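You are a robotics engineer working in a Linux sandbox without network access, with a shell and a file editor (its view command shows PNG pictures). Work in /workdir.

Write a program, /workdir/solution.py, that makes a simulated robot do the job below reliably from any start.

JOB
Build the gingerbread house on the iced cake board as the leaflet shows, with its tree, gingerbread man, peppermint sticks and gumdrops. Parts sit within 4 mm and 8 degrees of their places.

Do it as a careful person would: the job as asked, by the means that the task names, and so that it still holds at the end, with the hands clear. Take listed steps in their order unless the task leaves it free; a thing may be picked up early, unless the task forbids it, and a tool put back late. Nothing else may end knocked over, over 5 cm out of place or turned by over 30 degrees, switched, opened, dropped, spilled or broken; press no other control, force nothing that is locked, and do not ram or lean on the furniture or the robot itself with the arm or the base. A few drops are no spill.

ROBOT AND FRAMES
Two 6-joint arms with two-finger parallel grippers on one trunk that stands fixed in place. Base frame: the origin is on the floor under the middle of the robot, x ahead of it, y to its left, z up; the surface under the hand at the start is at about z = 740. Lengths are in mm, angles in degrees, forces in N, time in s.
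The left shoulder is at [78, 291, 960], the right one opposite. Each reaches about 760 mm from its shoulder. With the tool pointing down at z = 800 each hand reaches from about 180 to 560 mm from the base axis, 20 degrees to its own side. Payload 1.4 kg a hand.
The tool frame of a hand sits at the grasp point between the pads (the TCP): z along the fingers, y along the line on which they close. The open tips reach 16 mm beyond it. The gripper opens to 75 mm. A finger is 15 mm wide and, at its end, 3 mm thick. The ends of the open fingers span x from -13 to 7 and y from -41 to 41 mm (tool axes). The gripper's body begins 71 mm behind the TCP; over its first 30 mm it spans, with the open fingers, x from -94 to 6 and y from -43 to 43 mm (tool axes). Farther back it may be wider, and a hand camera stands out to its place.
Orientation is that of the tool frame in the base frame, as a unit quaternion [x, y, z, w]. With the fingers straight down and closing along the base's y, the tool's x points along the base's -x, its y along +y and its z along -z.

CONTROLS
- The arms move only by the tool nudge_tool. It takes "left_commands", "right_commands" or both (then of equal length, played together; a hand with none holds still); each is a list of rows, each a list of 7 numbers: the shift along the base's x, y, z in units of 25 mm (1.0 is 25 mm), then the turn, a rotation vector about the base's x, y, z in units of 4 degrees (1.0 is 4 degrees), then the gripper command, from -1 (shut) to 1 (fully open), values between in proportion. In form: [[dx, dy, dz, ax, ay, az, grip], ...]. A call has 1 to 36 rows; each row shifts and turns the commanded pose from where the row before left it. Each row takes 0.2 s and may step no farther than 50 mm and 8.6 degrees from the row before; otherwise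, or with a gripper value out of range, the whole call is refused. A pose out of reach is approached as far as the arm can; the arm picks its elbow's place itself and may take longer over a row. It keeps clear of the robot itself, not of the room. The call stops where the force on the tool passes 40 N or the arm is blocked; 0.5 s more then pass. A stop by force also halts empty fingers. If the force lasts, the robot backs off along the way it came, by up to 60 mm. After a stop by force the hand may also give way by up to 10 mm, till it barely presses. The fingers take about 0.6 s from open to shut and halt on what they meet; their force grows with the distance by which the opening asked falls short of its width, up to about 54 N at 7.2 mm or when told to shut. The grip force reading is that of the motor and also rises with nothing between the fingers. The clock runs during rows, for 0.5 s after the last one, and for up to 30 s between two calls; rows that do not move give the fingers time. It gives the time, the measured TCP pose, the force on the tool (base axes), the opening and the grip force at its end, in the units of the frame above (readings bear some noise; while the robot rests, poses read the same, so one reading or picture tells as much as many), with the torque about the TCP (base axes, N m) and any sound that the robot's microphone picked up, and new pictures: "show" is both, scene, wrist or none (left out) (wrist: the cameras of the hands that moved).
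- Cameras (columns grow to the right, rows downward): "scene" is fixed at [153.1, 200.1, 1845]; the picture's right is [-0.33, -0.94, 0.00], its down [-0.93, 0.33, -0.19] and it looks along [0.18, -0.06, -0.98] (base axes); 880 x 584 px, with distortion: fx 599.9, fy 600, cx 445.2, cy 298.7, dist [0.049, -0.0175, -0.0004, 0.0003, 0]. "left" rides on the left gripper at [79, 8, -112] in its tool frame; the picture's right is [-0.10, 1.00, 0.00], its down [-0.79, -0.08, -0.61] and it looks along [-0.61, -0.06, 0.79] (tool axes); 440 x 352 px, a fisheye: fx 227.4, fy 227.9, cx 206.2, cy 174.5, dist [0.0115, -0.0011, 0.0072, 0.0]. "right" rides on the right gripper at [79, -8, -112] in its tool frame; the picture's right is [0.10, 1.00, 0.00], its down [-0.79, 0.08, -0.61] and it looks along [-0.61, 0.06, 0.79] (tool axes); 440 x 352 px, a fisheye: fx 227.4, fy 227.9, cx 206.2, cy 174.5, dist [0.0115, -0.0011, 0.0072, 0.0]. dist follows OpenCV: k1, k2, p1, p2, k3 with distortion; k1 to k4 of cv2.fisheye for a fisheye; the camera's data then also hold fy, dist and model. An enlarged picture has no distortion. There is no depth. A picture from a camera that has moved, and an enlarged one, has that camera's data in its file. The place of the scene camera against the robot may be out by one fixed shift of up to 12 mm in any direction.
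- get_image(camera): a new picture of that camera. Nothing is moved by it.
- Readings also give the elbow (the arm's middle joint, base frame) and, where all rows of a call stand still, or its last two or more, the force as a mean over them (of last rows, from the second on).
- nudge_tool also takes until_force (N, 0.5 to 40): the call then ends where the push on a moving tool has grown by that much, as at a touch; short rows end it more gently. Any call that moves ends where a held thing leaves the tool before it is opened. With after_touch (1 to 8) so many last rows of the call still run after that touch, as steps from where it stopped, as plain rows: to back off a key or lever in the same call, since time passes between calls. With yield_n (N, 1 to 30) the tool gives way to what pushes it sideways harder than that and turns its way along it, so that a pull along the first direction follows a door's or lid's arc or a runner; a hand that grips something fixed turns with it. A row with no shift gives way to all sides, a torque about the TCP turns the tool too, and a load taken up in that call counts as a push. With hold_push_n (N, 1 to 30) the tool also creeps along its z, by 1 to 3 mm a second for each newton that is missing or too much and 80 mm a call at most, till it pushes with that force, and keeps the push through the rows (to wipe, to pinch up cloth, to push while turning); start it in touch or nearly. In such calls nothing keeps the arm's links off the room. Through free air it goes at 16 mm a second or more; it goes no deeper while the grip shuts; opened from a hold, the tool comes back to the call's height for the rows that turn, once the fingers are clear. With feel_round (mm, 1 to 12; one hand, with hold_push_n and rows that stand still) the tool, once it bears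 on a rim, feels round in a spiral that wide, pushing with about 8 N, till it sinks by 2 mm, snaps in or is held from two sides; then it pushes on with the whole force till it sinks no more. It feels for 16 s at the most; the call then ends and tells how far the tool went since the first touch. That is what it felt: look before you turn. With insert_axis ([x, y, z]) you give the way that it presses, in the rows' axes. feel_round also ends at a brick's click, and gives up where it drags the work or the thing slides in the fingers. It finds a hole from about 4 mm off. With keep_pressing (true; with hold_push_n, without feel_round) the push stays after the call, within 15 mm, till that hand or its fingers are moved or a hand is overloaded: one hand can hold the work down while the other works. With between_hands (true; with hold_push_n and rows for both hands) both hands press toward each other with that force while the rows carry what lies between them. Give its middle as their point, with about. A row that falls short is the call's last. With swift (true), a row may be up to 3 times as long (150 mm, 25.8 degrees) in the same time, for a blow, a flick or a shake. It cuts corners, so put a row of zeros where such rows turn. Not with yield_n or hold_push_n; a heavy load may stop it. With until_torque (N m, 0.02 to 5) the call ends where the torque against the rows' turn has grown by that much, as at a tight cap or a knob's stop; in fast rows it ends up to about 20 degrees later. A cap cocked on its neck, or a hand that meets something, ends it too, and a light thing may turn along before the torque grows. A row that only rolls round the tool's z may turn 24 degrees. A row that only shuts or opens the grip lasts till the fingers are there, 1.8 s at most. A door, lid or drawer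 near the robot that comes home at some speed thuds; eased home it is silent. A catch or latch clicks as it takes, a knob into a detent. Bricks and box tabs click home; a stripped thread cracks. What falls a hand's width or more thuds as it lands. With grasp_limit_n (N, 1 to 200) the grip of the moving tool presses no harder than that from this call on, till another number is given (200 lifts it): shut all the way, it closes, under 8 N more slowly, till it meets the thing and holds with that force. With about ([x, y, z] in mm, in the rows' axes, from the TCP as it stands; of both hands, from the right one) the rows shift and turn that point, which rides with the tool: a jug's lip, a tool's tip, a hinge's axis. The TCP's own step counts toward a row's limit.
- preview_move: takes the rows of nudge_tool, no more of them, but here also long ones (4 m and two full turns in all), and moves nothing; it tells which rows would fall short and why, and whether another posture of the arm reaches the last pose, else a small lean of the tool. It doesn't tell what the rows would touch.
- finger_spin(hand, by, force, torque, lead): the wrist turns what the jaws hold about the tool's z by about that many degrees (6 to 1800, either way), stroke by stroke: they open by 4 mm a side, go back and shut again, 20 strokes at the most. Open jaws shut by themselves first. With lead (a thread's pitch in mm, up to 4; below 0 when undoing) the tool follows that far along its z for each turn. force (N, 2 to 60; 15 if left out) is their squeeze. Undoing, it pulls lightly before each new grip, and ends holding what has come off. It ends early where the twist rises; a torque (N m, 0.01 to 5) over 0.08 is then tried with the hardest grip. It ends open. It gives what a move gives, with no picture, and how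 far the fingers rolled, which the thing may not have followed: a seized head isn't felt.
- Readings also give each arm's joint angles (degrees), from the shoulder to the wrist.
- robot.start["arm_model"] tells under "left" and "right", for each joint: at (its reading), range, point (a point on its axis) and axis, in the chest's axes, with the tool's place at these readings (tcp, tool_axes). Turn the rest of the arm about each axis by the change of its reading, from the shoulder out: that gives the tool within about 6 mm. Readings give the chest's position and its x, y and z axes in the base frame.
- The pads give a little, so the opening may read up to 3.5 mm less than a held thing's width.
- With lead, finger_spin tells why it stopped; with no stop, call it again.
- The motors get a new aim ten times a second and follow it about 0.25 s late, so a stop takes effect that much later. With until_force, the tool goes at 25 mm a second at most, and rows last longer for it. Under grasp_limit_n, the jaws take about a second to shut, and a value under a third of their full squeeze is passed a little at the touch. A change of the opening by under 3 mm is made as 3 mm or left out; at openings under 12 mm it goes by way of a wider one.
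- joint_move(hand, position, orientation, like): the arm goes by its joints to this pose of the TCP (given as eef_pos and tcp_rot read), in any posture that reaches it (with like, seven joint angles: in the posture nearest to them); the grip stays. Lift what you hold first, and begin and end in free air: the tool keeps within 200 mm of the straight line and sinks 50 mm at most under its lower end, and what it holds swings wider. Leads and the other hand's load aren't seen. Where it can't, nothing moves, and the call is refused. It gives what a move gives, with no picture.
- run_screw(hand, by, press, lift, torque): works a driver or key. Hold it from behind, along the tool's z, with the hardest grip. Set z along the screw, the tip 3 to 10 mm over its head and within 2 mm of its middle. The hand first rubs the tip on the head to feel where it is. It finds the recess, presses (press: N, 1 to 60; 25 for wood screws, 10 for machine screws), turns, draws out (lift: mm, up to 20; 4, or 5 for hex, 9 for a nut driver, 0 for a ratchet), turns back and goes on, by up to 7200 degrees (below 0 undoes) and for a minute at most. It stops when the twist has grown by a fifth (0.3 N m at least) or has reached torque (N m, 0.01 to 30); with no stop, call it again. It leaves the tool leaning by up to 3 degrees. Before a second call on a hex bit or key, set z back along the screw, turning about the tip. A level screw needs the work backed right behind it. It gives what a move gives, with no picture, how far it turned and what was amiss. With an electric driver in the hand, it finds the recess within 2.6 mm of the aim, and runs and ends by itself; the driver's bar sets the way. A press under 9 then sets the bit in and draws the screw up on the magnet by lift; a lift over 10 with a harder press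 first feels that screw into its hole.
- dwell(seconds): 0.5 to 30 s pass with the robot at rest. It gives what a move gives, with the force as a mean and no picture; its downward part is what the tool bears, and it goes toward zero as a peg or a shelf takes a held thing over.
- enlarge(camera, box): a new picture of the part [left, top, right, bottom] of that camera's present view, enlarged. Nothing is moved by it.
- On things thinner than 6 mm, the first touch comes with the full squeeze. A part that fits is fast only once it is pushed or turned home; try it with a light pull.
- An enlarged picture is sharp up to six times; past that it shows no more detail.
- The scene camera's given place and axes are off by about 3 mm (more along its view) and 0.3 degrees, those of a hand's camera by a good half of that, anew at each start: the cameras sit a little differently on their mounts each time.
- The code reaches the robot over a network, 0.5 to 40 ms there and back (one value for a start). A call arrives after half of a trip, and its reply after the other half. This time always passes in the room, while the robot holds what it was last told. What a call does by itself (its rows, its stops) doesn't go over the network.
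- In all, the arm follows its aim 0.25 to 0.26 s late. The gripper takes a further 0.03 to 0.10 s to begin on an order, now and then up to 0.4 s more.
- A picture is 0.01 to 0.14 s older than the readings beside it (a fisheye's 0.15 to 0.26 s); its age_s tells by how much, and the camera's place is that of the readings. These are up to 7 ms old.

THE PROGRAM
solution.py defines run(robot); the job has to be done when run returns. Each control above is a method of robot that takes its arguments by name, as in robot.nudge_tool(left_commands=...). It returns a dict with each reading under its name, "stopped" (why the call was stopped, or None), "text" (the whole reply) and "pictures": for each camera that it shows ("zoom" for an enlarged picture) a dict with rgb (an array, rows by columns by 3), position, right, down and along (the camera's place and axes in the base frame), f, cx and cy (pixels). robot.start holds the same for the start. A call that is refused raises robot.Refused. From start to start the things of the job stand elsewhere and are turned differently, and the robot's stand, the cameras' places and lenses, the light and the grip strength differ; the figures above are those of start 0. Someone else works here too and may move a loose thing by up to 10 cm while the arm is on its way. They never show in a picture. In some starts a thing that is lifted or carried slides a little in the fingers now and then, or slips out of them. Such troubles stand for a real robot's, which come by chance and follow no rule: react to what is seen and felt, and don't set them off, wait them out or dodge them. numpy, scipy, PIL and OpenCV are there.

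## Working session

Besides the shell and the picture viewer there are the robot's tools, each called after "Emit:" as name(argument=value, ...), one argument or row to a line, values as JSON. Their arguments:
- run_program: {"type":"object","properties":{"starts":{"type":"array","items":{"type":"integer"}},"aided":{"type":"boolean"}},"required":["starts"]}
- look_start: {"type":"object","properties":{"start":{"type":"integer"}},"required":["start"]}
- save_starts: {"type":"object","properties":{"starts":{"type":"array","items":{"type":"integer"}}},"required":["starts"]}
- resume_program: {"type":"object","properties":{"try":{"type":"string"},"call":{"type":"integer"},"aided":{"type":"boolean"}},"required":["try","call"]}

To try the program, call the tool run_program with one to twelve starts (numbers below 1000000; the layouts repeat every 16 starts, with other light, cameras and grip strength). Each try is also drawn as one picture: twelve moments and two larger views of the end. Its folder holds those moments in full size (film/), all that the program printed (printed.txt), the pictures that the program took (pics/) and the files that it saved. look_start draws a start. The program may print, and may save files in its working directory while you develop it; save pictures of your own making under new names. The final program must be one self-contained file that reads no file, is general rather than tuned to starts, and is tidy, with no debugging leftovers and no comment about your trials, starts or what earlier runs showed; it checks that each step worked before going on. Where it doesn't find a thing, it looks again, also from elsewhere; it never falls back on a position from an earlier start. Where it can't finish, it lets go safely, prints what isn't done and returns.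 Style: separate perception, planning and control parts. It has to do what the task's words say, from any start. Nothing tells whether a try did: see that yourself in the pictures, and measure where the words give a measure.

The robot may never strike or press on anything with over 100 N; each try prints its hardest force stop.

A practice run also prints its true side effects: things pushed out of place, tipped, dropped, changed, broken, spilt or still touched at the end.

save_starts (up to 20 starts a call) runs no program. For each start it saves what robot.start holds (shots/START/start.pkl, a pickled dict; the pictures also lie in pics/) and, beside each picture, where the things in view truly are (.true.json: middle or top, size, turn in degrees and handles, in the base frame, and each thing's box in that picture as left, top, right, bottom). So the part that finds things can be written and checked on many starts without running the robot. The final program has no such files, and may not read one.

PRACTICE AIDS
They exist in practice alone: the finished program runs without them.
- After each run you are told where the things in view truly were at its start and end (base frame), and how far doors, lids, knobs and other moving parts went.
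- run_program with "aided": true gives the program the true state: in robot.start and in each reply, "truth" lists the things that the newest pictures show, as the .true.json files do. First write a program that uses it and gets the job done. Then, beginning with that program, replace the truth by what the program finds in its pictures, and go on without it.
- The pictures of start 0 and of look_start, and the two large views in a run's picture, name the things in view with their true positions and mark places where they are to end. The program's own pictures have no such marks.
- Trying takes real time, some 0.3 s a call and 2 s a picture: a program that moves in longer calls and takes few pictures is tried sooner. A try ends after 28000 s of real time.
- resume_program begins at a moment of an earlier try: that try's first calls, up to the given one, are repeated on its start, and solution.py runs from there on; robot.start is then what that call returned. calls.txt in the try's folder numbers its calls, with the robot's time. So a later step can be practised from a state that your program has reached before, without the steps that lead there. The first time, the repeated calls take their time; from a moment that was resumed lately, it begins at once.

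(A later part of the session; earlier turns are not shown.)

View /tmp/v.png

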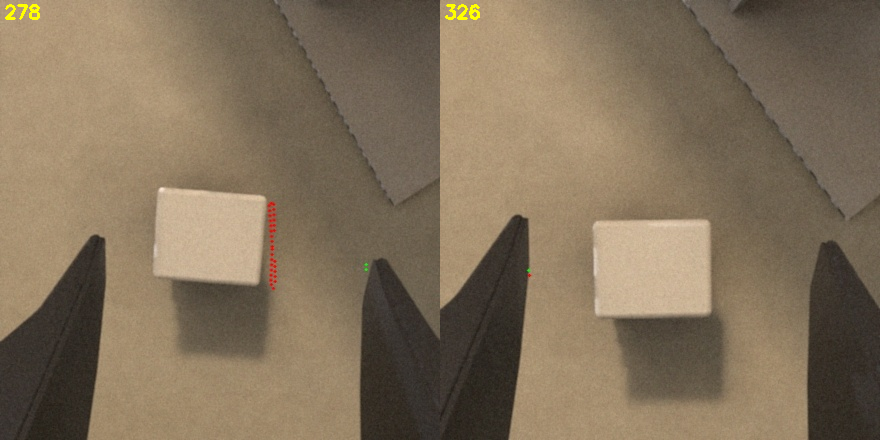

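```bash
cd /workdir/dev; cat src/l_handle.py
```

```text
from k_moves import *

# ======================================================================================
# Control: taking a part and setting it in its place
# ======================================================================================

# How hard (N) parts are held; the cookies that are taken by their faces bear more.
SQUEEZE, FACE_SQUEEZE = {"roof": 3, "chimney": 5, "stick": 10, "lower tree half": 3, "upper tree half": 3}, 14
LIGHT_SQUEEZE = 3
# How closely (mm) a part is lined up before it goes past a catch, and the shifts tried when it is caught all the same.
LINED_UP, USUALLY_LINED_UP = {"roof": 0.8, "window gable": 1.1, "doorway gable": 1.1, "upper tree half": 1.1}, 1.6
SHIFTS = 0, 0, 1.2, -1.2, 0.6, -0.6, 2.2, -2.2
# How much of its outline has to show for a site, and for a part that has been let go.
LEAST_SITE_SHARE, SHOWS, ROUND_SHOWS, SHOWS_WELL = 0.4, 0.52, 0.33, 0.7
# How much more, or less, of the outline than usual has to show for a thing that is to be taken.
CLEARNESS = {"chimney": 1.4, **dict.fromkeys(ROUND, 0.75)}
# How far a part may be off its place, and the leans at which a cookie that has toppled rests on the icing.
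OFF_MM, OFF_DEGREES, TOPPLED = 3.8, 7.0, (34, -34)
PINCHES = np.linspace(0.94, 1.0, 5)
# Shutting the fingers can shatter the door. So they are set a little too narrow, and slide on to it over its round top.
WEDGE_GAPS, WEDGE_ASKS, WEDGE_HEIGHT = (28.65, 29.55), (29.1, 28.8, 29.4, 28.5, 29.7), 30.0
DOOR_WIDTH, DOOR_SQUEEZE = 30.1, 7


class Lost(Trouble):
    """A thing is not where it was thought to be."""

    def __init__(self, thing):
        super().__init__(f"lost sight of the {thing.name}")
        self.thing = thing


class Fallen(Lost):
    """A part has left the hand, or its place."""


class Moved(Trouble):
    """A thing has been found too far from where it was thought to be for the plan to hold."""


def spread_in_hand(arm, mm, degrees):
    """How far a held part may have slid, in its own axes: along the pads, and round the line between them."""
    closing = np.abs(arm.held.local[1, :3])
    return np.r_[np.hypot(mm * (1 - closing ** 2), 0.5), np.hypot(degrees * closing, 1.0)]


def hover_height(scene, arm, T, direction, least):
    """The least height over a tool pose at which the arm has room to settle."""
    space, load = Space(scene, arm, other_postures=[]), load_of(arm)
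    heights, rooms = least + np.arange(0, 45, 4.0), []
    for posture in arm.linkage.posture(raised(T, heights, direction)):
        reached = within_limits(arm, posture, 0.4)
        way = np.linspace(posture, arm.run_up(posture, -direction), 4) if reached else None
        rooms.append(space.clearance(way, max(arm.gap, arm.opening), load).min() if reached else -FAR)
    return heights[np.argmax(np.minimum(rooms, 3.0))]


def standoff(scene, arm, T, direction, heights, room=10.0):
    """A posture at the first of these heights over a tool pose that has room; else drawn back from it."""
    drawn_back = arm.linkage.nearest(T, arm.posture) - np.radians([[0, a + 0.09 * heights[0], 0, 0, 0, 0] for a in (2, 5, 9)])
    postures = arm.linkage.posture(raised(T, [*heights, heights[0] + 20], direction))
    postures = np.vstack([postures[within_limits(arm, postures, 0.4)], drawn_back])
    rooms = Space(scene, arm, other_postures=[]).clearance(postures, max(arm.gap, arm.opening), load_of(arm))
    return postures[np.argmax(np.minimum(rooms, room))]


def look_at_loose(scene, arm, part, mm, degrees, least):
    """Corrects where the hand is against a part that it is to take; at least this share of the outline has to show."""
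    root, first_look = part.chain()[-1], mm > 8
    around = apply(part.world, part.corners())
    view = arm.close_up(np.vstack([around + (30, 30, 0), around - (30, 30, 0)]))
    family, before, started = scene.family(root), root.local, arm.tool.local
    if first_look and root.name == "chimney" and not root.lies:
        scene.seek(root, [scene.snapshot(arm, view)], before[:2, 3] + [(-25,), (25,)], (4, 1), 3)
    free = {arm.tool: HAND_SPREAD * (1.6 if first_look else 1), root: resting(root, mm, degrees)}
    fit = best_fit([view], family, scene.near(part.position), free, 0.65 * (mm > 3))
    log("  look", part.name, fit.support(family), fit.support([part]), "hand", pose_twist(inverse(started) @ arm.tool.local)[:3], "thing", pose_twist(inverse(before) @ root.local)[:3], round(gap_between(before, root.local)[1], 1))
    show(fit, [view])  # DEV
    if fit.support(family)[1] < least * CLEARNESS.get(root.name, 1):
        root.local, arm.tool.local = before, started
        raise Lost(root)
    if part.parent and part in scene.fallen and fit.support([part])[1] < 0.5 * least:
        raise Fallen(part)
    arm.adopt_tool_pose()
    if np.any(np.greater(gap_between(before, root.local), (25, 20))):
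        raise Moved(f"the {root.name} has been moved")


def narrow_for_door(arm):
    """The opening comes in steps of a millimetre. The last order is too small a change to move the fingers; it keeps the
    gripper from closing on its own when the door parts them."""
    for opening in 3 * WEDGE_ASKS:
        arm.grip(opening - 5, 1, grasp_limit_n=200)
        arm.grip(opening, 1)
        arm.grip(DOOR_WIDTH, grasp_limit_n=DOOR_SQUEEZE)
        log("  narrowed", opening, arm.gap)
        if WEDGE_GAPS[0] < arm.gap < WEDGE_GAPS[1]:
            return
    raise Trouble("the fingers cannot be set for the door")


def hover_over(scene, transfer, least):
    """Brings the open hand to rest just over its grip on a part, looking on the way; gives the height."""
    arm, part = transfer.arm, transfer.part
    arm.opening = transfer.grasp.width + transfer.margin
    for heights, mm, degrees in (((100, 85, 70), 12, 8), ((45, 35), 5, 3)):
        travel(scene, arm, standoff(scene, arm, transfer.pick_pose(), transfer.way_out, heights), -transfer.way_out)
        look_at_loose(scene, arm, part, mm, degrees, least)
        if not within_limits(arm, arm.linkage.posture(transfer.pick_pose()), 0.2):
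            raise Trouble(f"the {part.name} is out of this grip's reach")
    if part.name == "door":
        narrow_for_door(arm)
    height = hover_height(scene, arm, transfer.pick_pose(), transfer.way_out, WEDGE_HEIGHT if part.name == "door" else 10)
    for tries in range(5):
        arm.close_in(transfer.pick_pose(height), -transfer.way_out)
        look_at_loose(scene, arm, part, 2, 1.5, least)
        miss = pose_twist(inverse(transfer.pick_pose(height)) @ arm.tool.world)
        log("  hover", height, miss[:3], np.degrees(miss[3:]))
        if abs(miss[1]) < 2 + 0.4 * tries and np.linalg.norm(miss[:3]) < 4 + tries and np.linalg.norm(miss[3:]) < 0.04 + 0.01 * tries:
            return height
    raise Trouble(f"the hand does not come to rest over the {part.name}")


def shut(arm, part, width):
    """Shuts the fingers on a part; they try again where they have overshot on a roof, which they would pinch."""
    limit = FACE_SQUEEZE if width == COOKIE else SQUEEZE.get(part.name, LIGHT_SQUEEZE)
    for tries in range(3):
        if tries:
            arm.grip(width + 6, 1)
        arm.grip(0, grasp_limit_n=limit)
        log("  gripped", arm.gap, arm.squeeze)
        if part.name != "roof" or arm.squeeze < 2 * limit:
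            return


def take_hold(scene, transfer, least):
    """Grips a part where it stands; a look in which less than this share of the outline shows means that it has been moved."""
    arm, part, grasp = transfer.arm, transfer.part, transfer.grasp
    height = hover_over(scene, transfer, least)
    arm.creep(transfer.pick_pose(height), transfer.pick_pose(), stall=STALL * (1 + (part.name == "door")))
    look_at_loose(scene, arm, part, 1, 1, 0.6 * least)
    miss = pose_twist(inverse(transfer.pick_pose()) @ arm.tool.world)[:3]
    log("  down", miss, arm.gap, arm.squeeze)
    if np.linalg.norm(miss) > 5:
        raise Lost(part.chain()[-1])
    if part.name != "door":
        shut(arm, part, grasp.width)
    if abs(arm.gap - grasp.width + 1) > 3.5 or arm.squeeze < 0.5:
        raise Lost(part.chain()[-1])


def pick(scene, transfer, least):
    """Takes a part and lifts it clear, noting how it could be put back."""
    arm, part, grasp = transfer.arm, transfer.part, transfer.grasp
    take_hold(scene, transfer, least)
    if not part.lies:
        back = parking(scene, part, part.parent, part.local @ turn(X, transfer.lean))
        transfer.back = Transfer(part, back, arm, grasp, 0, back.places[0])
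    slide, way = (inverse(transfer.pick_pose()) @ arm.tool.world)[:3, 3] * (1, 0, 1), transfer.way_out
    part.parent, part.local, arm.held = arm.tool, shift(*-slide) @ inverse(grasp.local), part
    scene.fallen.discard(part)
    if part.name == "roof":
        pinch(part, PINCHES.mean())
    draw_out(arm, way, 14, LIFT_OUT, part.local[:3, 3])
    log("  lifted", arm.gap, arm.squeeze)
    view = arm.close_up(apply(part.world, part.corners()))
    fit = best_fit([view], [part], scene.near(part.position), {part: spread_in_hand(arm, 2, 3)})
    log("  in hand", fit.support([part]), degrees_of(inverse(fit.start[0]) @ part.local))
    show(fit, [view])  # DEV


def holds(arm, transfer):
    return arm.held is transfer.part and arm.gap > transfer.grasp.width - 4.5 and arm.squeeze > 0.3


def let_go(scene, arm, site):
    """Notes that the part in a hand now stands on a site."""
    part, arm.held = arm.held, None
    part.attach(None if site is scene.ground else site)
    part.mesh = SHAPES[part.name]


def draw_out(arm, direction, carefully, in_all, point=(0, 0, 0)):
    """Moves the hand straight out of a tight place: first by creeping, and then freely."""
    start = arm.tool.world
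    arm.creep(start, shift(*(carefully * direction)) @ start, point)
    arm.follow((arm.line(shift(*(in_all * direction)) @ start), 2 * FINE_PACE))


def pinch(part, share):
    """A roof gives in the grip: it gets narrower along the line between the fingers."""
    closing = part.local[1, :3]
    part.squash = pose(np.eye(3) - (1 - share) * np.outer(closing, closing))
    part.mesh = SHAPES[part.name].moved(part.squash)


def measure_pinch(part, views, watched, others, free):
    start, scores = [b.local for b in free], []
    for share in PINCHES:
        pinch(part, share)
        scores.append(Fit(views, watched, others, free, (16, *NARROW)).closeness(part))
        for body, local in zip(free, start):
            body.local = local
    weights = np.maximum(np.array(scores) - 0.75 * max(scores), 0) + 1e-9
    log("  pinch", np.array(scores) * 100, np.average(PINCHES, weights=weights) * 100)
    pinch(part, np.average(PINCHES, weights=weights))


def look_at_site(scene, site, arms, part, spread, bases=(), pinched=False):
    """Corrects, from one or both hands' cameras, where they, a part and those it is to rest on are against a site."""
    around = apply(part.world, part.corners())
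    under = np.c_[around[:, :2], np.full(8, BOARD_TOP)]
    views = [arm.close_up(np.vstack([around, under + (45, 45, 0), under - (45, 45, 0)])) for arm in arms]
    built = [b for b in scene.family(site) if b is not part]
    free = {part: spread, **{arm.tool: HAND_SPREAD for arm in arms}, **{base: (0.5, 0.5, 0.1, 0.3, 0.1, 0.3) for base in bases}}
    if built:
        free[site] = resting(site, 1.0, 0.3) if site is scene.board else resting(site, 3.0, 2.0)
    if pinched:
        measure_pinch(part, views, [part, *built], scene.near(part.position), free)
    fit = best_fit(views, [part, *built], scene.near(part.position), free, 0.35 if part.name in ROUND else 0.6)
    log("  board", [(fit.support(built, a.camera), fit.support([part], a.camera)) for a in arms], "part", degrees_of(inverse(fit.start[0]) @ part.local), "hands", [gap_between(s, a.tool.local) for s, a in zip(fit.start[1:], arms)])
    show(fit, views)  # DEV
    if built and fit.support(built)[1] < LEAST_SITE_SHARE:
        for body, local in zip(fit.free, fit.start):
            body.local = local
        raise Lost(site)
    for arm in arms:
        arm.adopt_tool_pose()
    return fit


class Setting:
    """Brings a held part over its place, with the other hand watching, and lowers it into its seat."""

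    def __init__(self, scene, transfer):
        self.scene, self.transfer, self.arm, self.part = scene, transfer, transfer.arm, transfer.part
        self.eyes, self.entry, self.drop = [self.arm], transfer.step.entry, transfer.step.drop
        self.site = transfer.step.site or scene.board
        self.bases = [b for b in scene.family(scene.board) if b.name in transfer.step.bases and b.name in COOKIES]
        self.trial = np.zeros(2)

    @property
    def place(self):
        return self.site.world @ self.transfer.place

    def astray(self, base):
        """How far the top of a part that this one fits into is off its own place, in this part's axes."""
        top = 0.8 * base.corners()[-1] * Z
        return (apply(base.local, top) - apply(self.scene.places[base], top)) * (1, 1, 0) @ self.transfer.place[:3, :3]

    def track(self, height):
        """The pose that the part is to have at a height over its seat; on the last stretch it leads its bases back."""
        aside = np.mean([self.astray(base) for base in self.bases] or [np.zeros(3)], axis=0)
        return self.place @ shift(*(np.clip(height / 25, 0, 1) * aside)) @ shift(*self.trial, height)

    def tool_at(self, height):
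        return self.track(height) @ inverse(self.part.local)

    @property
    def up(self):
        return unit((self.track(self.entry + 1) - self.track(self.entry))[:3, 3])

    def marks(self):
        """The points of the part that are caught, if it is."""
        return np.zeros((1, 3)) if self.part.name in ROUND else self.part.corners()[::2]

    def heights(self):
        return apply(inverse(self.track(0)) @ self.part.world, self.marks())[:, 2]

    def off_track(self):
        """By how much the worst of the marks is off its way down, along the part's x and y."""
        T = inverse(self.track(self.heights().mean())) @ self.part.world
        return np.abs(apply(T, self.marks()) - self.marks())[:, :2].max(axis=0)

    def look(self, mm, degrees, pinched=False):
        if not holds(self.arm, self.transfer):
            raise Fallen(self.part)
        look_at_site(self.scene, self.site, self.eyes, self.part, spread_in_hand(self.arm, mm, degrees), self.bases, pinched)

    def watching_postures(self, own_postures):
        """Where the other hand sees the part well, and is clear of this arm in each of its postures."""
        points, normals, _ = surface(self.part.mesh, 12.0)
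        T, watcher = self.part.world, self.scene.other(self.arm)
        return watching_postures(self.scene, watcher, apply(T, points), normals @ T[:3, :3].T, other_postures=own_postures)

    def approach(self):
        scene, arm, watcher = self.scene, self.arm, self.scene.other(self.arm)
        travel(scene, arm, standoff(scene, arm, self.tool_at(0), self.up, self.entry + np.array([30, 22, 14])), -self.up)
        with scene.supposing(self.part, None, self.track(self.entry)):
            postures = self.watching_postures([arm.posture, arm.linkage.nearest(self.tool_at(0), arm.posture)])
        self.eyes = [arm, watcher] if travel_to_any(scene, watcher, postures) else [arm]
        self.look(4, 4, self.part.name == "roof")

    def note(self, *what):  # DEV
        log(*what, self.heights(), "off", self.off_track(), "place", degrees_of(inverse(self.place) @ self.part.world), "TRUE", true_place(self.part, self.transfer), "astray", [self.astray(b)[:2] for b in self.bases])

    def hover(self):
        """Comes to rest over the seat, closely enough for the rest to be made up on the way down."""
        height = hover_height(self.scene, self.arm, self.tool_at(0), self.up, self.entry + 11)
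        for tries in range(6):
            self.arm.close_in(self.tool_at(height), -self.up)
            self.look(1, 1)
            miss = pose_twist(inverse(self.track(self.heights().mean())) @ self.part.world)
            self.note("  hover", height)  # DEV
            askew = miss[3:5] if self.part.name in ROUND else miss[3:]
            if np.linalg.norm(miss[:2]) < 2.2 + 0.3 * tries and np.degrees(np.abs(askew).max()) < 0.8 + 0.3 * tries:
                return
        raise Trouble(f"the {self.part.name} does not come to rest over its place")

    def descend(self, height, stall=STALL):
        """Lowers the part to a height over its seat, and looks; tells whether the hand got there."""
        now, arrived = self.heights().mean(), True
        if now > height + 1:
            arrived = self.arm.creep(self.tool_at(now), self.tool_at(height), self.part.local[:3, 3], stall)
            self.look(1, 1.5)
            self.note("  moved", height, arrived)  # DEV
        return arrived

    def rise(self, height):
        """Lifts the part straight off what holds it up."""
        start, by = self.arm.tool.world, max(height - self.heights().min(), 4)
        self.arm.creep(start, shift(*(by * self.up)) @ start, self.part.local[:3, 3], 2 * STALL)
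        self.look(2, 5)
        self.note("  risen")  # DEV

    def slide(self, by, point, stall):
        """Moves the hand by a little, in the place's axes."""
        start = self.arm.tool.world
        self.arm.creep(start, shift(*(self.place[:3, :3] @ by)) @ start, point, stall)

    def lined_up(self, axis, tries):
        miss, within = self.off_track() - 0.15 * tries, LINED_UP.get(self.part.name, USUALLY_LINED_UP)
        return miss[axis] < within and miss[1 - axis] < 2.2

    def sink(self, catch):
        """Lowers the part, pressing lightly; tells whether all its lower corners have come past the catch."""
        for depth in (catch - 5, catch - 7):
            arrived = self.descend(max(depth, 1.5 - self.drop), SOFT_STALL)
            heights = self.heights()
            if heights.max() < max(catch - 3.5, self.drop):
                return True
            if np.ptp(heights) > 3.5 or (not arrived and heights.max() < catch + 2):
                break
        return False

    def get_past(self, catch, axis):
        """Lines the part up just over a catch and takes it past; if it is caught, tries a little to either side."""
        jams = 0
        for tries in range(12):
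            self.trial[axis] = SHIFTS[jams % len(SHIFTS)]
            if catch == self.entry:
                self.hover()
            else:
                self.descend(catch + 12)
            self.descend(catch + 4.5)
            if self.lined_up(axis, tries):
                if self.sink(catch):
                    return
                log("  JAM", self.trial, self.heights())
                jams += 1
            self.rise(catch + (5 if catch == self.entry else 16))
        raise Trouble(f"the {self.part.name} does not go into its place")

    def push_home(self):
        for stall in (SOFT_STALL, STALL):
            self.descend(1.5 - self.drop, stall)
            if self.heights().max() < self.drop:
                return
        if self.heights().max() > self.drop + 2.5:
            raise Trouble(f"the {self.part.name} does not go all the way down")

    def steady(self):
        """Keeps the loosened fingers evenly round a cookie that stands by itself, and sets it upright if it leans on one."""
        arm, part, pads = self.arm, self.part, PAD_DEPTH * Z
        for _ in range(3):
            look_at_site(self.scene, self.site, self.eyes, part, (0.7, 0.7, 0.3, 4, 0.5, 1))
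            _, aside, height = apply(inverse(self.place) @ arm.tool.world, pads)
            lean = pose_twist(inverse(self.transfer.place) @ part.local)[3]
            leans = abs(lean) > np.radians(2.5)
            log("  steady", aside, np.degrees(lean), "TRUE", true_place(part, self.transfer))
            if abs(aside) < 2.5 and not leans:
                return
            self.slide((np.clip(aside + lean * height, -2.5, 2.5) * leans - aside) * Y, pads, STALL)

    def release(self):
        """Lets go in two steps, so that a part that rocks is still kept from falling."""
        scene, arm, part, step, width = self.scene, self.arm, self.part, self.transfer.step, self.transfer.grasp.width
        arm.relax()
        arm.grip(width + PLACE_MARGIN - 3.3, 2)
        let_go(scene, arm, self.site)
        if width == COOKIE and not step.bases and not step.site:
            with suppress(Lost):
                self.steady()
        arm.grip(width + PLACE_MARGIN, 2)
        part.local = blend(part.local, self.transfer.place, 1 if step.site else 0.5)
        draw_out(arm, self.place[:3, 2], 24, 45, (0, 0, 10))

    def look_at_rest(self):
        """Finds the part that has been let go, in its place or leaning on the icing; gives the share of it that shows."""
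        part, place, found = self.part, self.transfer.place, []
        guesses = [part.local] + [place @ shift(z=2) @ turn(X, lean) for lean in TOPPLED if part.name in COOKIES]
        for part.local in guesses:
            with suppress(Lost):
                fit = look_at_site(self.scene, self.site, self.eyes, part, (2, 2, 1, 3, 3, 3))
                found.append((fit.support([part])[1], part.local))
                log("  SET", part.name, degrees_of(inverse(place) @ part.local), fit.support([part]), "TRUE", true_place(part, self.transfer))
                if found[-1][0] > SHOWS_WELL:
                    break
        share, part.local = max(found, key=lambda result: result[0], default=(0, guesses[0]))
        return share

    def is_home(self):
        """Whether the part is in its place; the more often it has been set, the less an error of sight is let to count."""
        part, middle = self.part, shift(*self.part.corners().mean(axis=0))
        miss = pose_twist(inverse(self.transfer.place @ middle) @ part.local @ middle)
        miss[2], miss[5] = max(miss[2], miss[2] / 3), miss[5] * (part.name not in ROUND)
        lenience = 1 + 0.2 * sum(failed[0] is part for failed in self.scene.failed)
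        lenience *= 0.75 if part.name == "chimney" else 1
        return np.linalg.norm(miss[:3]) < OFF_MM * lenience and np.degrees(np.linalg.norm(miss[3:])) < OFF_DEGREES * lenience

    def check(self):
        """Looks, from other sides too if need be, whether the part has stayed in its place."""
        scene, part, watcher, sightings = self.scene, self.part, self.scene.other(self.arm), []
        stands, expected = [watcher.posture], part.local
        for _ in range(4):
            share = self.look_at_rest()
            if share > (ROUND_SHOWS if part.name in ROUND else SHOWS):
                sightings.append((share, part.local))
                if self.is_home():
                    scene.places[part] = self.transfer.place
                    return
            _, part.local = max(sightings, key=lambda sighting: sighting[0], default=(0, expected))
            if len(sightings) == 2:
                break
            elsewhere = [q for q in self.watching_postures([self.arm.posture]) if np.abs(q - stands).max(axis=1).min() > 0.3]
            if travel_to_any(scene, watcher, elsewhere):
                self.eyes, stands = [self.arm, watcher], [*stands, watcher.posture]
        raise Trouble(f"the {part.name} is off its place") if sightings else Fallen(part)

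    def carry_out(self):
        self.approach()
        try:
            for catch, axis in self.transfer.step.catches:
                self.get_past(catch, axis)
            self.push_home()
        except Trouble:
            if holds(self.arm, self.transfer):
                draw_out(self.arm, self.up, *np.maximum(self.entry - self.heights().min() + np.array([4, 20]), 5), self.part.local[:3, 3])
            raise
        self.release()
        if not self.transfer.step.site:
            self.check()


class RoofSetting(Setting):
    """The gables seldom stand just right for both slots, so a roof comes down aslant and takes one tab after the other."""

    def __init__(self, scene, transfer):
        super().__init__(scene, transfer)
        self.bases.sort(key=lambda gable: (inverse(transfer.place) @ gable.local)[1, 3])
        self.jams, self.low = [0, 0], 0
        self.choose_slant()

    def choose_slant(self):
        """The end that goes first is the one that suits the arm; or else that whose gable is farther off its place."""
        costs = []
        for self.low in (0, 1):
            costs.append(strain(self.arm, self.tool_at(0)) - 0.5 * abs(self.astray(self.bases[self.low])[1]))
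        self.low = int(np.argmin(costs))

    def marks(self):
        return apply(self.part.squash, ROOF_SLOTS)

    def track(self, height):
        gates = ROOF_SLOTS - self.marks() + [self.astray(gable) + SHIFTS[jams % len(SHIFTS)] * Y for gable, jams in zip(self.bases, self.jams)]
        side = 2 * self.low - 1
        aside = gates.mean(axis=0) * (0.5, 1, 0) + (height - TAB_HEIGHT) / SLANT_DROP * side * (gates[1] - gates[0]) / 2 * Y
        return self.place @ shift(*aside[:2], height) @ turn(X, -side * SLANT)

    def heights(self):
        return apply(inverse(self.place) @ self.part.world, self.marks())[:, 2]

    def get_past(self, catch, axis):
        for tries in range(12):
            self.choose_slant()
            self.hover()
            self.descend(catch + 4.5)
            if self.lined_up(axis, tries):
                for end, height in ((self.low, TAB_HEIGHT - 1), (1 - self.low, 0)):
                    self.descend(height, SOFT_STALL)
                    if self.heights()[end] > TAB_HEIGHT - 3:
                        log("  JAM", end, self.low, self.heights())
                        self.jams[end] += 1
                        break
                else:
                    return
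            self.rise(TAB_HEIGHT + 5)
        raise Trouble("a roof does not go over the gables' tabs")

    def push_home(self):
        """Presses the roof down; if it has drawn the gables aside on its way, it takes them back."""
        self.slide(-(self.heights().mean() + 2) * Z, self.part.local[:3, 3], SOFT_STALL)
        self.look(1, 1.5)
        aside = (inverse(self.place) @ self.part.world)[1, 3]
        self.note("  pressed")  # DEV
        if abs(aside) > 1.3:
            self.slide(-aside * Y, self.part.local[:3, 3], SOFT_STALL)


def set_down(scene, transfer):
    on_gables = transfer.part.name == "roof" and transfer.step.bases
    (RoofSetting if on_gables else Setting)(scene, transfer).carry_out()


def draw_board(scene, transfer):
    """Takes the board by a pair of its beads of icing and draws it over the table."""
    arm, board = transfer.arm, scene.board
    take_hold(scene, transfer, 0.5)
    moved = board.world @ transfer.place @ inverse(board.world)
    arm.follow((arm.line(moved @ arm.tool.world), FINE_PACE), **STEADILY)
    board.local = board.local @ transfer.place
    arm.relax()
    arm.grip(transfer.grasp.width + transfer.margin)
    draw_out(arm, Z, 14, 60)
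    look_at_loose(scene, arm, board, 12, 8, 0.5)
    log("  drawn", board.local[:2, 3], yaw_of(board.local))
```

```bash
cd /workdir/dev; cat src/b_kit.py; sed -n 1,60p src/a_geometry.py
```

```text
from a_geometry import *

# ======================================================================================
# The kit: colours, shapes, and the places that the leaflet gives the parts
# ======================================================================================

TABLE, ICING, BLUE, BROWN, TEAL, RED, GREEN, YELLOW, ORANGE, WOOD, CANDY, SNOW, HAND, PIPING, UNSURE = range(15)
# Colours as ln(red / green) and ln(green / blue), less those of the table; only the hand and piping count by brightness.
CHROMA = np.array([(0, 0, 0), (-0.03, -0.08, 0), (-0.24, -0.27, 0), (0.40, 0.29, 0), (-0.38, -0.22, 0),
                   (0.93, -0.06, 0), (-0.66, 0.5, 0), (0.13, 0.88, 0), (0.66, 0.76, 0), (0.12, 0.12, 0),
                   (0.25, -0.13, 0), (-0.03, -0.08, 0), (-0.07, -0.16, -1.1), (0.1, 0, 0.7), (0, 0, 0)])
TRACKED = ~np.isin(np.arange(len(CHROMA)), (TABLE, UNSURE))
DARK_LEVEL = 5.0
LEAST_STEP, LEAST_COARSE_STEP = 0.15, 0.07
EDGE_NOISE, FINEST_DETAIL, BLUR = 2.0, 0.3, 1.2
FISHEYE_RADIUS = 235

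TABLE_Z = 740.0
BOARD_HALF, BOARD_THICKNESS = np.array([135.0, 105.0]), 10.0
COOKIE, STRIPE_PERIOD = 6.0, 12.0

# Places on the board, from the middle of its top; the house's front faces -y.
HOUSE = np.array([-28.65, 22.35])
WALL_SPACING, GABLE_SPACING = 86.7, 96.4
DOOR_PLACE, MAN_PLACE, TREE_PLACE = (-49.85, -49.15), (-101.15, -74.35), (90.15, 42.55)
SOCKETS = (-56.85, -89.45), (1.55, -89.45)
RINGS = {RED: (47.95, -74.35), GREEN: (81.15, -74.35), YELLOW: (114.35, -74.35)}
BEAD_HEIGHT = 8.5
GABLE_PEAK, GABLE_EAVES = np.array([0.0, 107.0]), np.array([57.0, 62.8])
TAB_HEIGHT, SLANT = 9.0, 5.0
ROOF_SLOTS = np.array([(0, -0.5, 0), (0, 0.5, 0)]) * GABLE_SPACING
SLANT_DROP = ROOF_SLOTS[1, 1] * np.sin(np.radians(SLANT))
RACK_SLOTS, RACK_FLOOR = (-78, -26, 26, 78), 8.0


def bead(x, y, length, yaw):
    section = mirrored([(3.5, 0), (3.5, 3.5), (2.05, 6.75), (0, BEAD_HEIGHT)])
    return plate(section, length, BLUE).moved(shift(x, y) @ turn(Z, yaw + 90))


def board_pieces():
    """The icing on the board, piece by piece, and last the board itself."""
    pair, beads = (-7, 7), []
    for x in HOUSE[0] + np.array([-0.5, 0.5]) * WALL_SPACING:
        beads += [(x + s, HOUSE[1], 80, 90) for s in pair] + [(x, HOUSE[1] + s, 9.9, 0) for s in (-66.5, 66.5)]
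    x, y = DOOR_PLACE
    beads += [(x + s, y, 25.8, 90) for s in pair] + [(x, y - 19.1, 9.9, 0)]
    x, y = MAN_PLACE
    beads += [(x, y + s, 28, 0) for s in pair] + [(x + s, y, 9.9, 90) for s in (-21.1, 21.1)]
    x, y = TREE_PLACE
    beads += [(x + a, y + s, 17, 0) for a in (-16.7, 16.7) for s in pair] + [(x + s, y, 9.9, 90) for s in (-31.2, 31.2)]
    socket = lathe([(12, 0), (10.1, 12.2), (7.4, 12.2), (5.5, 10), (5.5, 0)], BLUE)
    pieces = [bead(*b) for b in beads] + [socket.moved(shift(*place)) for place in SOCKETS]
    pieces += [lathe([(15.6, 0), (15, 3.5), (12.6, 3.5), (11.6, 0)], colour, 20).moved(shift(*place))
               for colour, place in RINGS.items()]
    corners = [p for (sx, sy), a in zip(((1, 1), (-1, 1), (-1, -1), (1, -1)), (0, 90, 180, 270))
               for p in arc(121 * sx, 91 * sy, 14, a, a + 90, 4)]
    return pieces + [prism(corners, -BOARD_THICKNESS, 0, ICING)]


def gable_half():
    down = unit(GABLE_EAVES - GABLE_PEAK)
    up = np.array([-down[1], down[0]])
    tab = [GABLE_PEAK + s * down + h * up for s, h in ((50.1, 0), (50.1, 6), (48.3, 10), (36.8, 10), (35, 6), (35, 0))]
    slot = [(37.8, 0), (39, 4), (39, 33.5), (47.6, 33.5), (47.6, 4), (48.8, 0)]
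    return slot + [(57, 0), *map(tuple, [GABLE_EAVES, *tab, GABLE_PEAK])]


def dome(colour):
    return lathe([(0, 0), (10, 0), (9.3, 9.9), (7.5, 15.1), (4.8, 17.4), (0, 19)], colour)


def piping(line):
    """A thin white line on a face that looks along z."""
    ends = np.stack([line[:-1], line[1:]], axis=1)
    return Mesh(np.zeros((0, 3, 3)), PIPING, (ends, np.tile(Z, (len(ends), 2, 1)), np.full(len(ends), PIPING)))


def roof():
    slots = [(x, 48.2 * end + y) for end in (1, -1) for x, y in ((0, 4.3), (9.2, 4.3), (9.2, -4.3), (0, -4.3))]
    scallops = [piping(np.c_[np.array(arc(0, 0, 1, -78, 78, 7)) * (6.4, 9.1) + (x, y), np.full(7, COOKIE + 0.7)])
                for x, y in product((13.5, 27.5), (-52.6, -34.4, 34.4, 52.6))]
    half = joined([prism([(0, -66), (41, -66), (41, 66), (0, 66), *slots], 0, COOKIE, BROWN), *scallops,
                   block((-39, 61.5, COOKIE), (39, 66.1, COOKIE + 2.5), UNSURE)])
    return half + half.moved(turn(Z, 180)) + dome(ORANGE).moved(shift(z=COOKIE))


def stick():
    """Its stripes would pass for its ends, so only its long sides make its outline."""
    mesh = lathe([(0, 0), (4.7, 0), (4.7, 62), (0, 62)], CANDY, 12)
    long = np.ptp(mesh.ends[..., 2], axis=1) > 1
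    return Mesh(mesh.triangles, CANDY, (mesh.ends[long], mesh.sides[long], mesh.edge_material[long]))


def rack(half_width):
    rails = [block((3.6 - half_width, y + s - 3.5, RACK_FLOOR), (half_width - 3.6, y + s + 3.5, 17), TEAL)
             for y in RACK_SLOTS for s in (-7.4, 7.4)]
    return joined([block((-half_width, -95.9, 0), (half_width, 95.9, RACK_FLOOR), TEAL), *rails])


def make_shapes():
    """Every shape stands on its own z = 0; flat cookies lie in their x and z."""
    tree = [(26.6, 0), (26.6, 10.5), (30.7, 10.5), (16.6, 36.7), (23.6, 36.7), (12.6, 60.7), (17.6, 60.7), (9.3, 82)]
    halves = {
        "wall": [(62, 0), (62, 62), (53.5, 62), (52.4, 59.5), (52.4, 30.5), (44, 30.5), (44, 59.5), (42.9, 62)],
        "window gable": gable_half(),
        "doorway gable": arc(0, 35.8, 15.7, 75, 0, 6) + [(15.7, 0)] + gable_half(),
        "door": [(14.9, 0)] + arc(0, 35.1, 14.9, 0, 90, 5),
        "man": [(0, 16), (1.2, 0), (17.3, 0), (10, 24.4), (10, 27.8)] + arc(17.3, 33.2, 5.4, -90, 90, 5)
        + arc(0, 49.5, 10.1, -50, 90, 6),
        "lower tree half": tree + [(5.5, 82), (4.2, 79.1), (4.2, 40.7)],
        "upper tree half": [(4.2, 42.4), (4.2, 2.9), (5.5, 0)] + tree}
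    shapes = {name: plate(mirrored(half), COOKIE, BROWN) for name, half in halves.items()}
    shapes["roof"], shapes["stick"] = roof(), stick()
    shapes["chimney"] = plate(mirrored([(0, 11.8), (15.7, 0), (15.7, 43)]), 26.4, BROWN) \
        + block((-18, -15, 43), (18, 15, 47), SNOW)
    shapes["stick holder"] = block((-40, -20, 0), (40, 20, 16), WOOD)
    shapes.update({"red gumdrop": dome(RED), "green gumdrop": dome(GREEN), "yellow gumdrop": dome(YELLOW),
                   "wide rack": rack(69.8), "narrow rack": rack(35.7), "board": joined(board_pieces()),
                   "icing": joined(board_pieces()[:-1])})
    return shapes


SHAPES = make_shapes()
COOKIES = ("wall", "window gable", "doorway gable", "door", "man", "lower tree half", "upper tree half")
GUMDROPS = ("red gumdrop", "green gumdrop", "yellow gumdrop")
ROUND = ("stick", *GUMDROPS)


def tipped(name, axis, degrees):
    """The pose of a shape that has tipped over and lies with its middle over the origin."""
    points = apply(turn(axis, degrees), SHAPES[name].triangles.reshape(-1, 3))
    low, high = points.min(axis=0), points.max(axis=0)
    return shift(*(-(low + high)[:2] / 2), -low[2]) @ turn(axis, degrees)


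# How the parts that can be taken up again after a fall may lie.
LYING = {"chimney": [tipped("chimney", Y, 87), tipped("chimney", X, 87.6)], "stick": [tipped("stick", Y, 90)],
         **{name: [tipped(name, Y, 94)] for name in GUMDROPS}}


class Step:
    """One part to set, with its equivalent poses on the board, or on another site.

    The catches are the heights at which it can be caught on the way down, each with the axis (0 for its x, 1 for its y)
    along which it has little play there. The bases are the parts that it fits into. It may be let go once it is seen
    no higher over its seat than the drop.
    """

    def __init__(self, name, place, catches=((BEAD_HEIGHT, 1),), bases=(), drop=2.5, site=None):
        self.name, self.catches, self.entry, self.bases, self.drop, self.site = name, catches, catches[0][0], bases, drop, site
        any_way_round = name in ROUND or (site and site.name == "table")
        self.places = [place @ turn(Z, yaw) for yaw in range(0, 360, 20 if any_way_round else 360 if name == "board" else 180)]


def leaflet():
    """The steps in their order; those of one group may be done in any order."""
    house, slope = shift(*HOUSE), np.degrees(np.arctan2(*((GABLE_EAVES - GABLE_PEAK) * (1, -1))[::-1]))
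    ridge, gables = house @ shift(z=GABLE_PEAK[1]), ("window gable", "doorway gable")
    return [[Step("wall", house @ shift(x=s * WALL_SPACING / 2) @ turn(Z, 90)) for s in (-1, 1)],
            [Step("door", shift(*DOOR_PLACE) @ turn(Z, 90))],
            *([Step(name, house @ shift(y=s * GABLE_SPACING / 2), ((62, 1), (30.5, 0)), ("wall",))]
              for name, s in zip(gables, (1, -1))),
            [Step("roof", ridge @ turn(Z, yaw) @ turn(Y, slope) @ shift(x=42.55), ((TAB_HEIGHT + SLANT_DROP, 1),), gables)
             for yaw in (0, 180)],
            [Step("lower tree half", shift(*TREE_PLACE))],
            [Step("chimney", ridge @ shift(z=COOKIE / np.cos(np.radians(slope)) - 11.8), ((9, 0),), ("roof",))],
            [Step("man", shift(*MAN_PLACE))],
            [Step("upper tree half", shift(*TREE_PLACE) @ turn(Z, 90), ((82, 1), (40.7, 0)), ("lower tree half",))],
            *([Step(name + " gumdrop", shift(*RINGS[colour]), ((3.5, 0),), drop=5.5)]
              for name, colour in (("yellow", YELLOW), ("green", GREEN), ("red", RED))),
            [Step("stick", shift(*place), ((12.2, 0),), drop=4.0) for place in SOCKETS]]
from contextlib import ExitStack, contextmanager, suppress
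from copy import copy
from functools import lru_cache
from itertools import product

import cv2
import numpy as np
from scipy.optimize import least_squares, nnls
from scipy.spatial import ConvexHull, cKDTree
from scipy.spatial.transform import Rotation

# ======================================================================================
# Geometry: poses (4 x 4, mm) and meshes
# ======================================================================================

X, Y, Z = np.eye(3)


def unit(v):
    v = np.asarray(v, float)
    return v / np.maximum(np.linalg.norm(v, axis=-1, keepdims=True), 1e-12)


def rot_exp(w):
    return cv2.Rodrigues(np.asarray(w, float))[0]


def rot_log(R):
    return Rotation.from_matrix(R[:3, :3]).as_rotvec()


def pose(R=np.eye(3), p=(0, 0, 0)):
    T = np.eye(4)
    T[:3, :3], T[:3, 3] = R, p
    return T


def shift(x=0.0, y=0.0, z=0.0):
    return pose(p=(x, y, z))


def turn(axis, degrees):
    return pose(rot_exp(axis * np.radians(degrees)))


def inverse(T):
    return pose(T[:3, :3].T, -T[:3, :3].T @ T[:3, 3])


def apply(T, points):
    return np.asarray(points, float) @ T[:3, :3].T + T[:3, 3]


def twist_pose(v):
    return pose(rot_exp(v[3:]), v[:3])


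def pose_twist(T):
    return np.r_[T[:3, 3], rot_log(T)]
```

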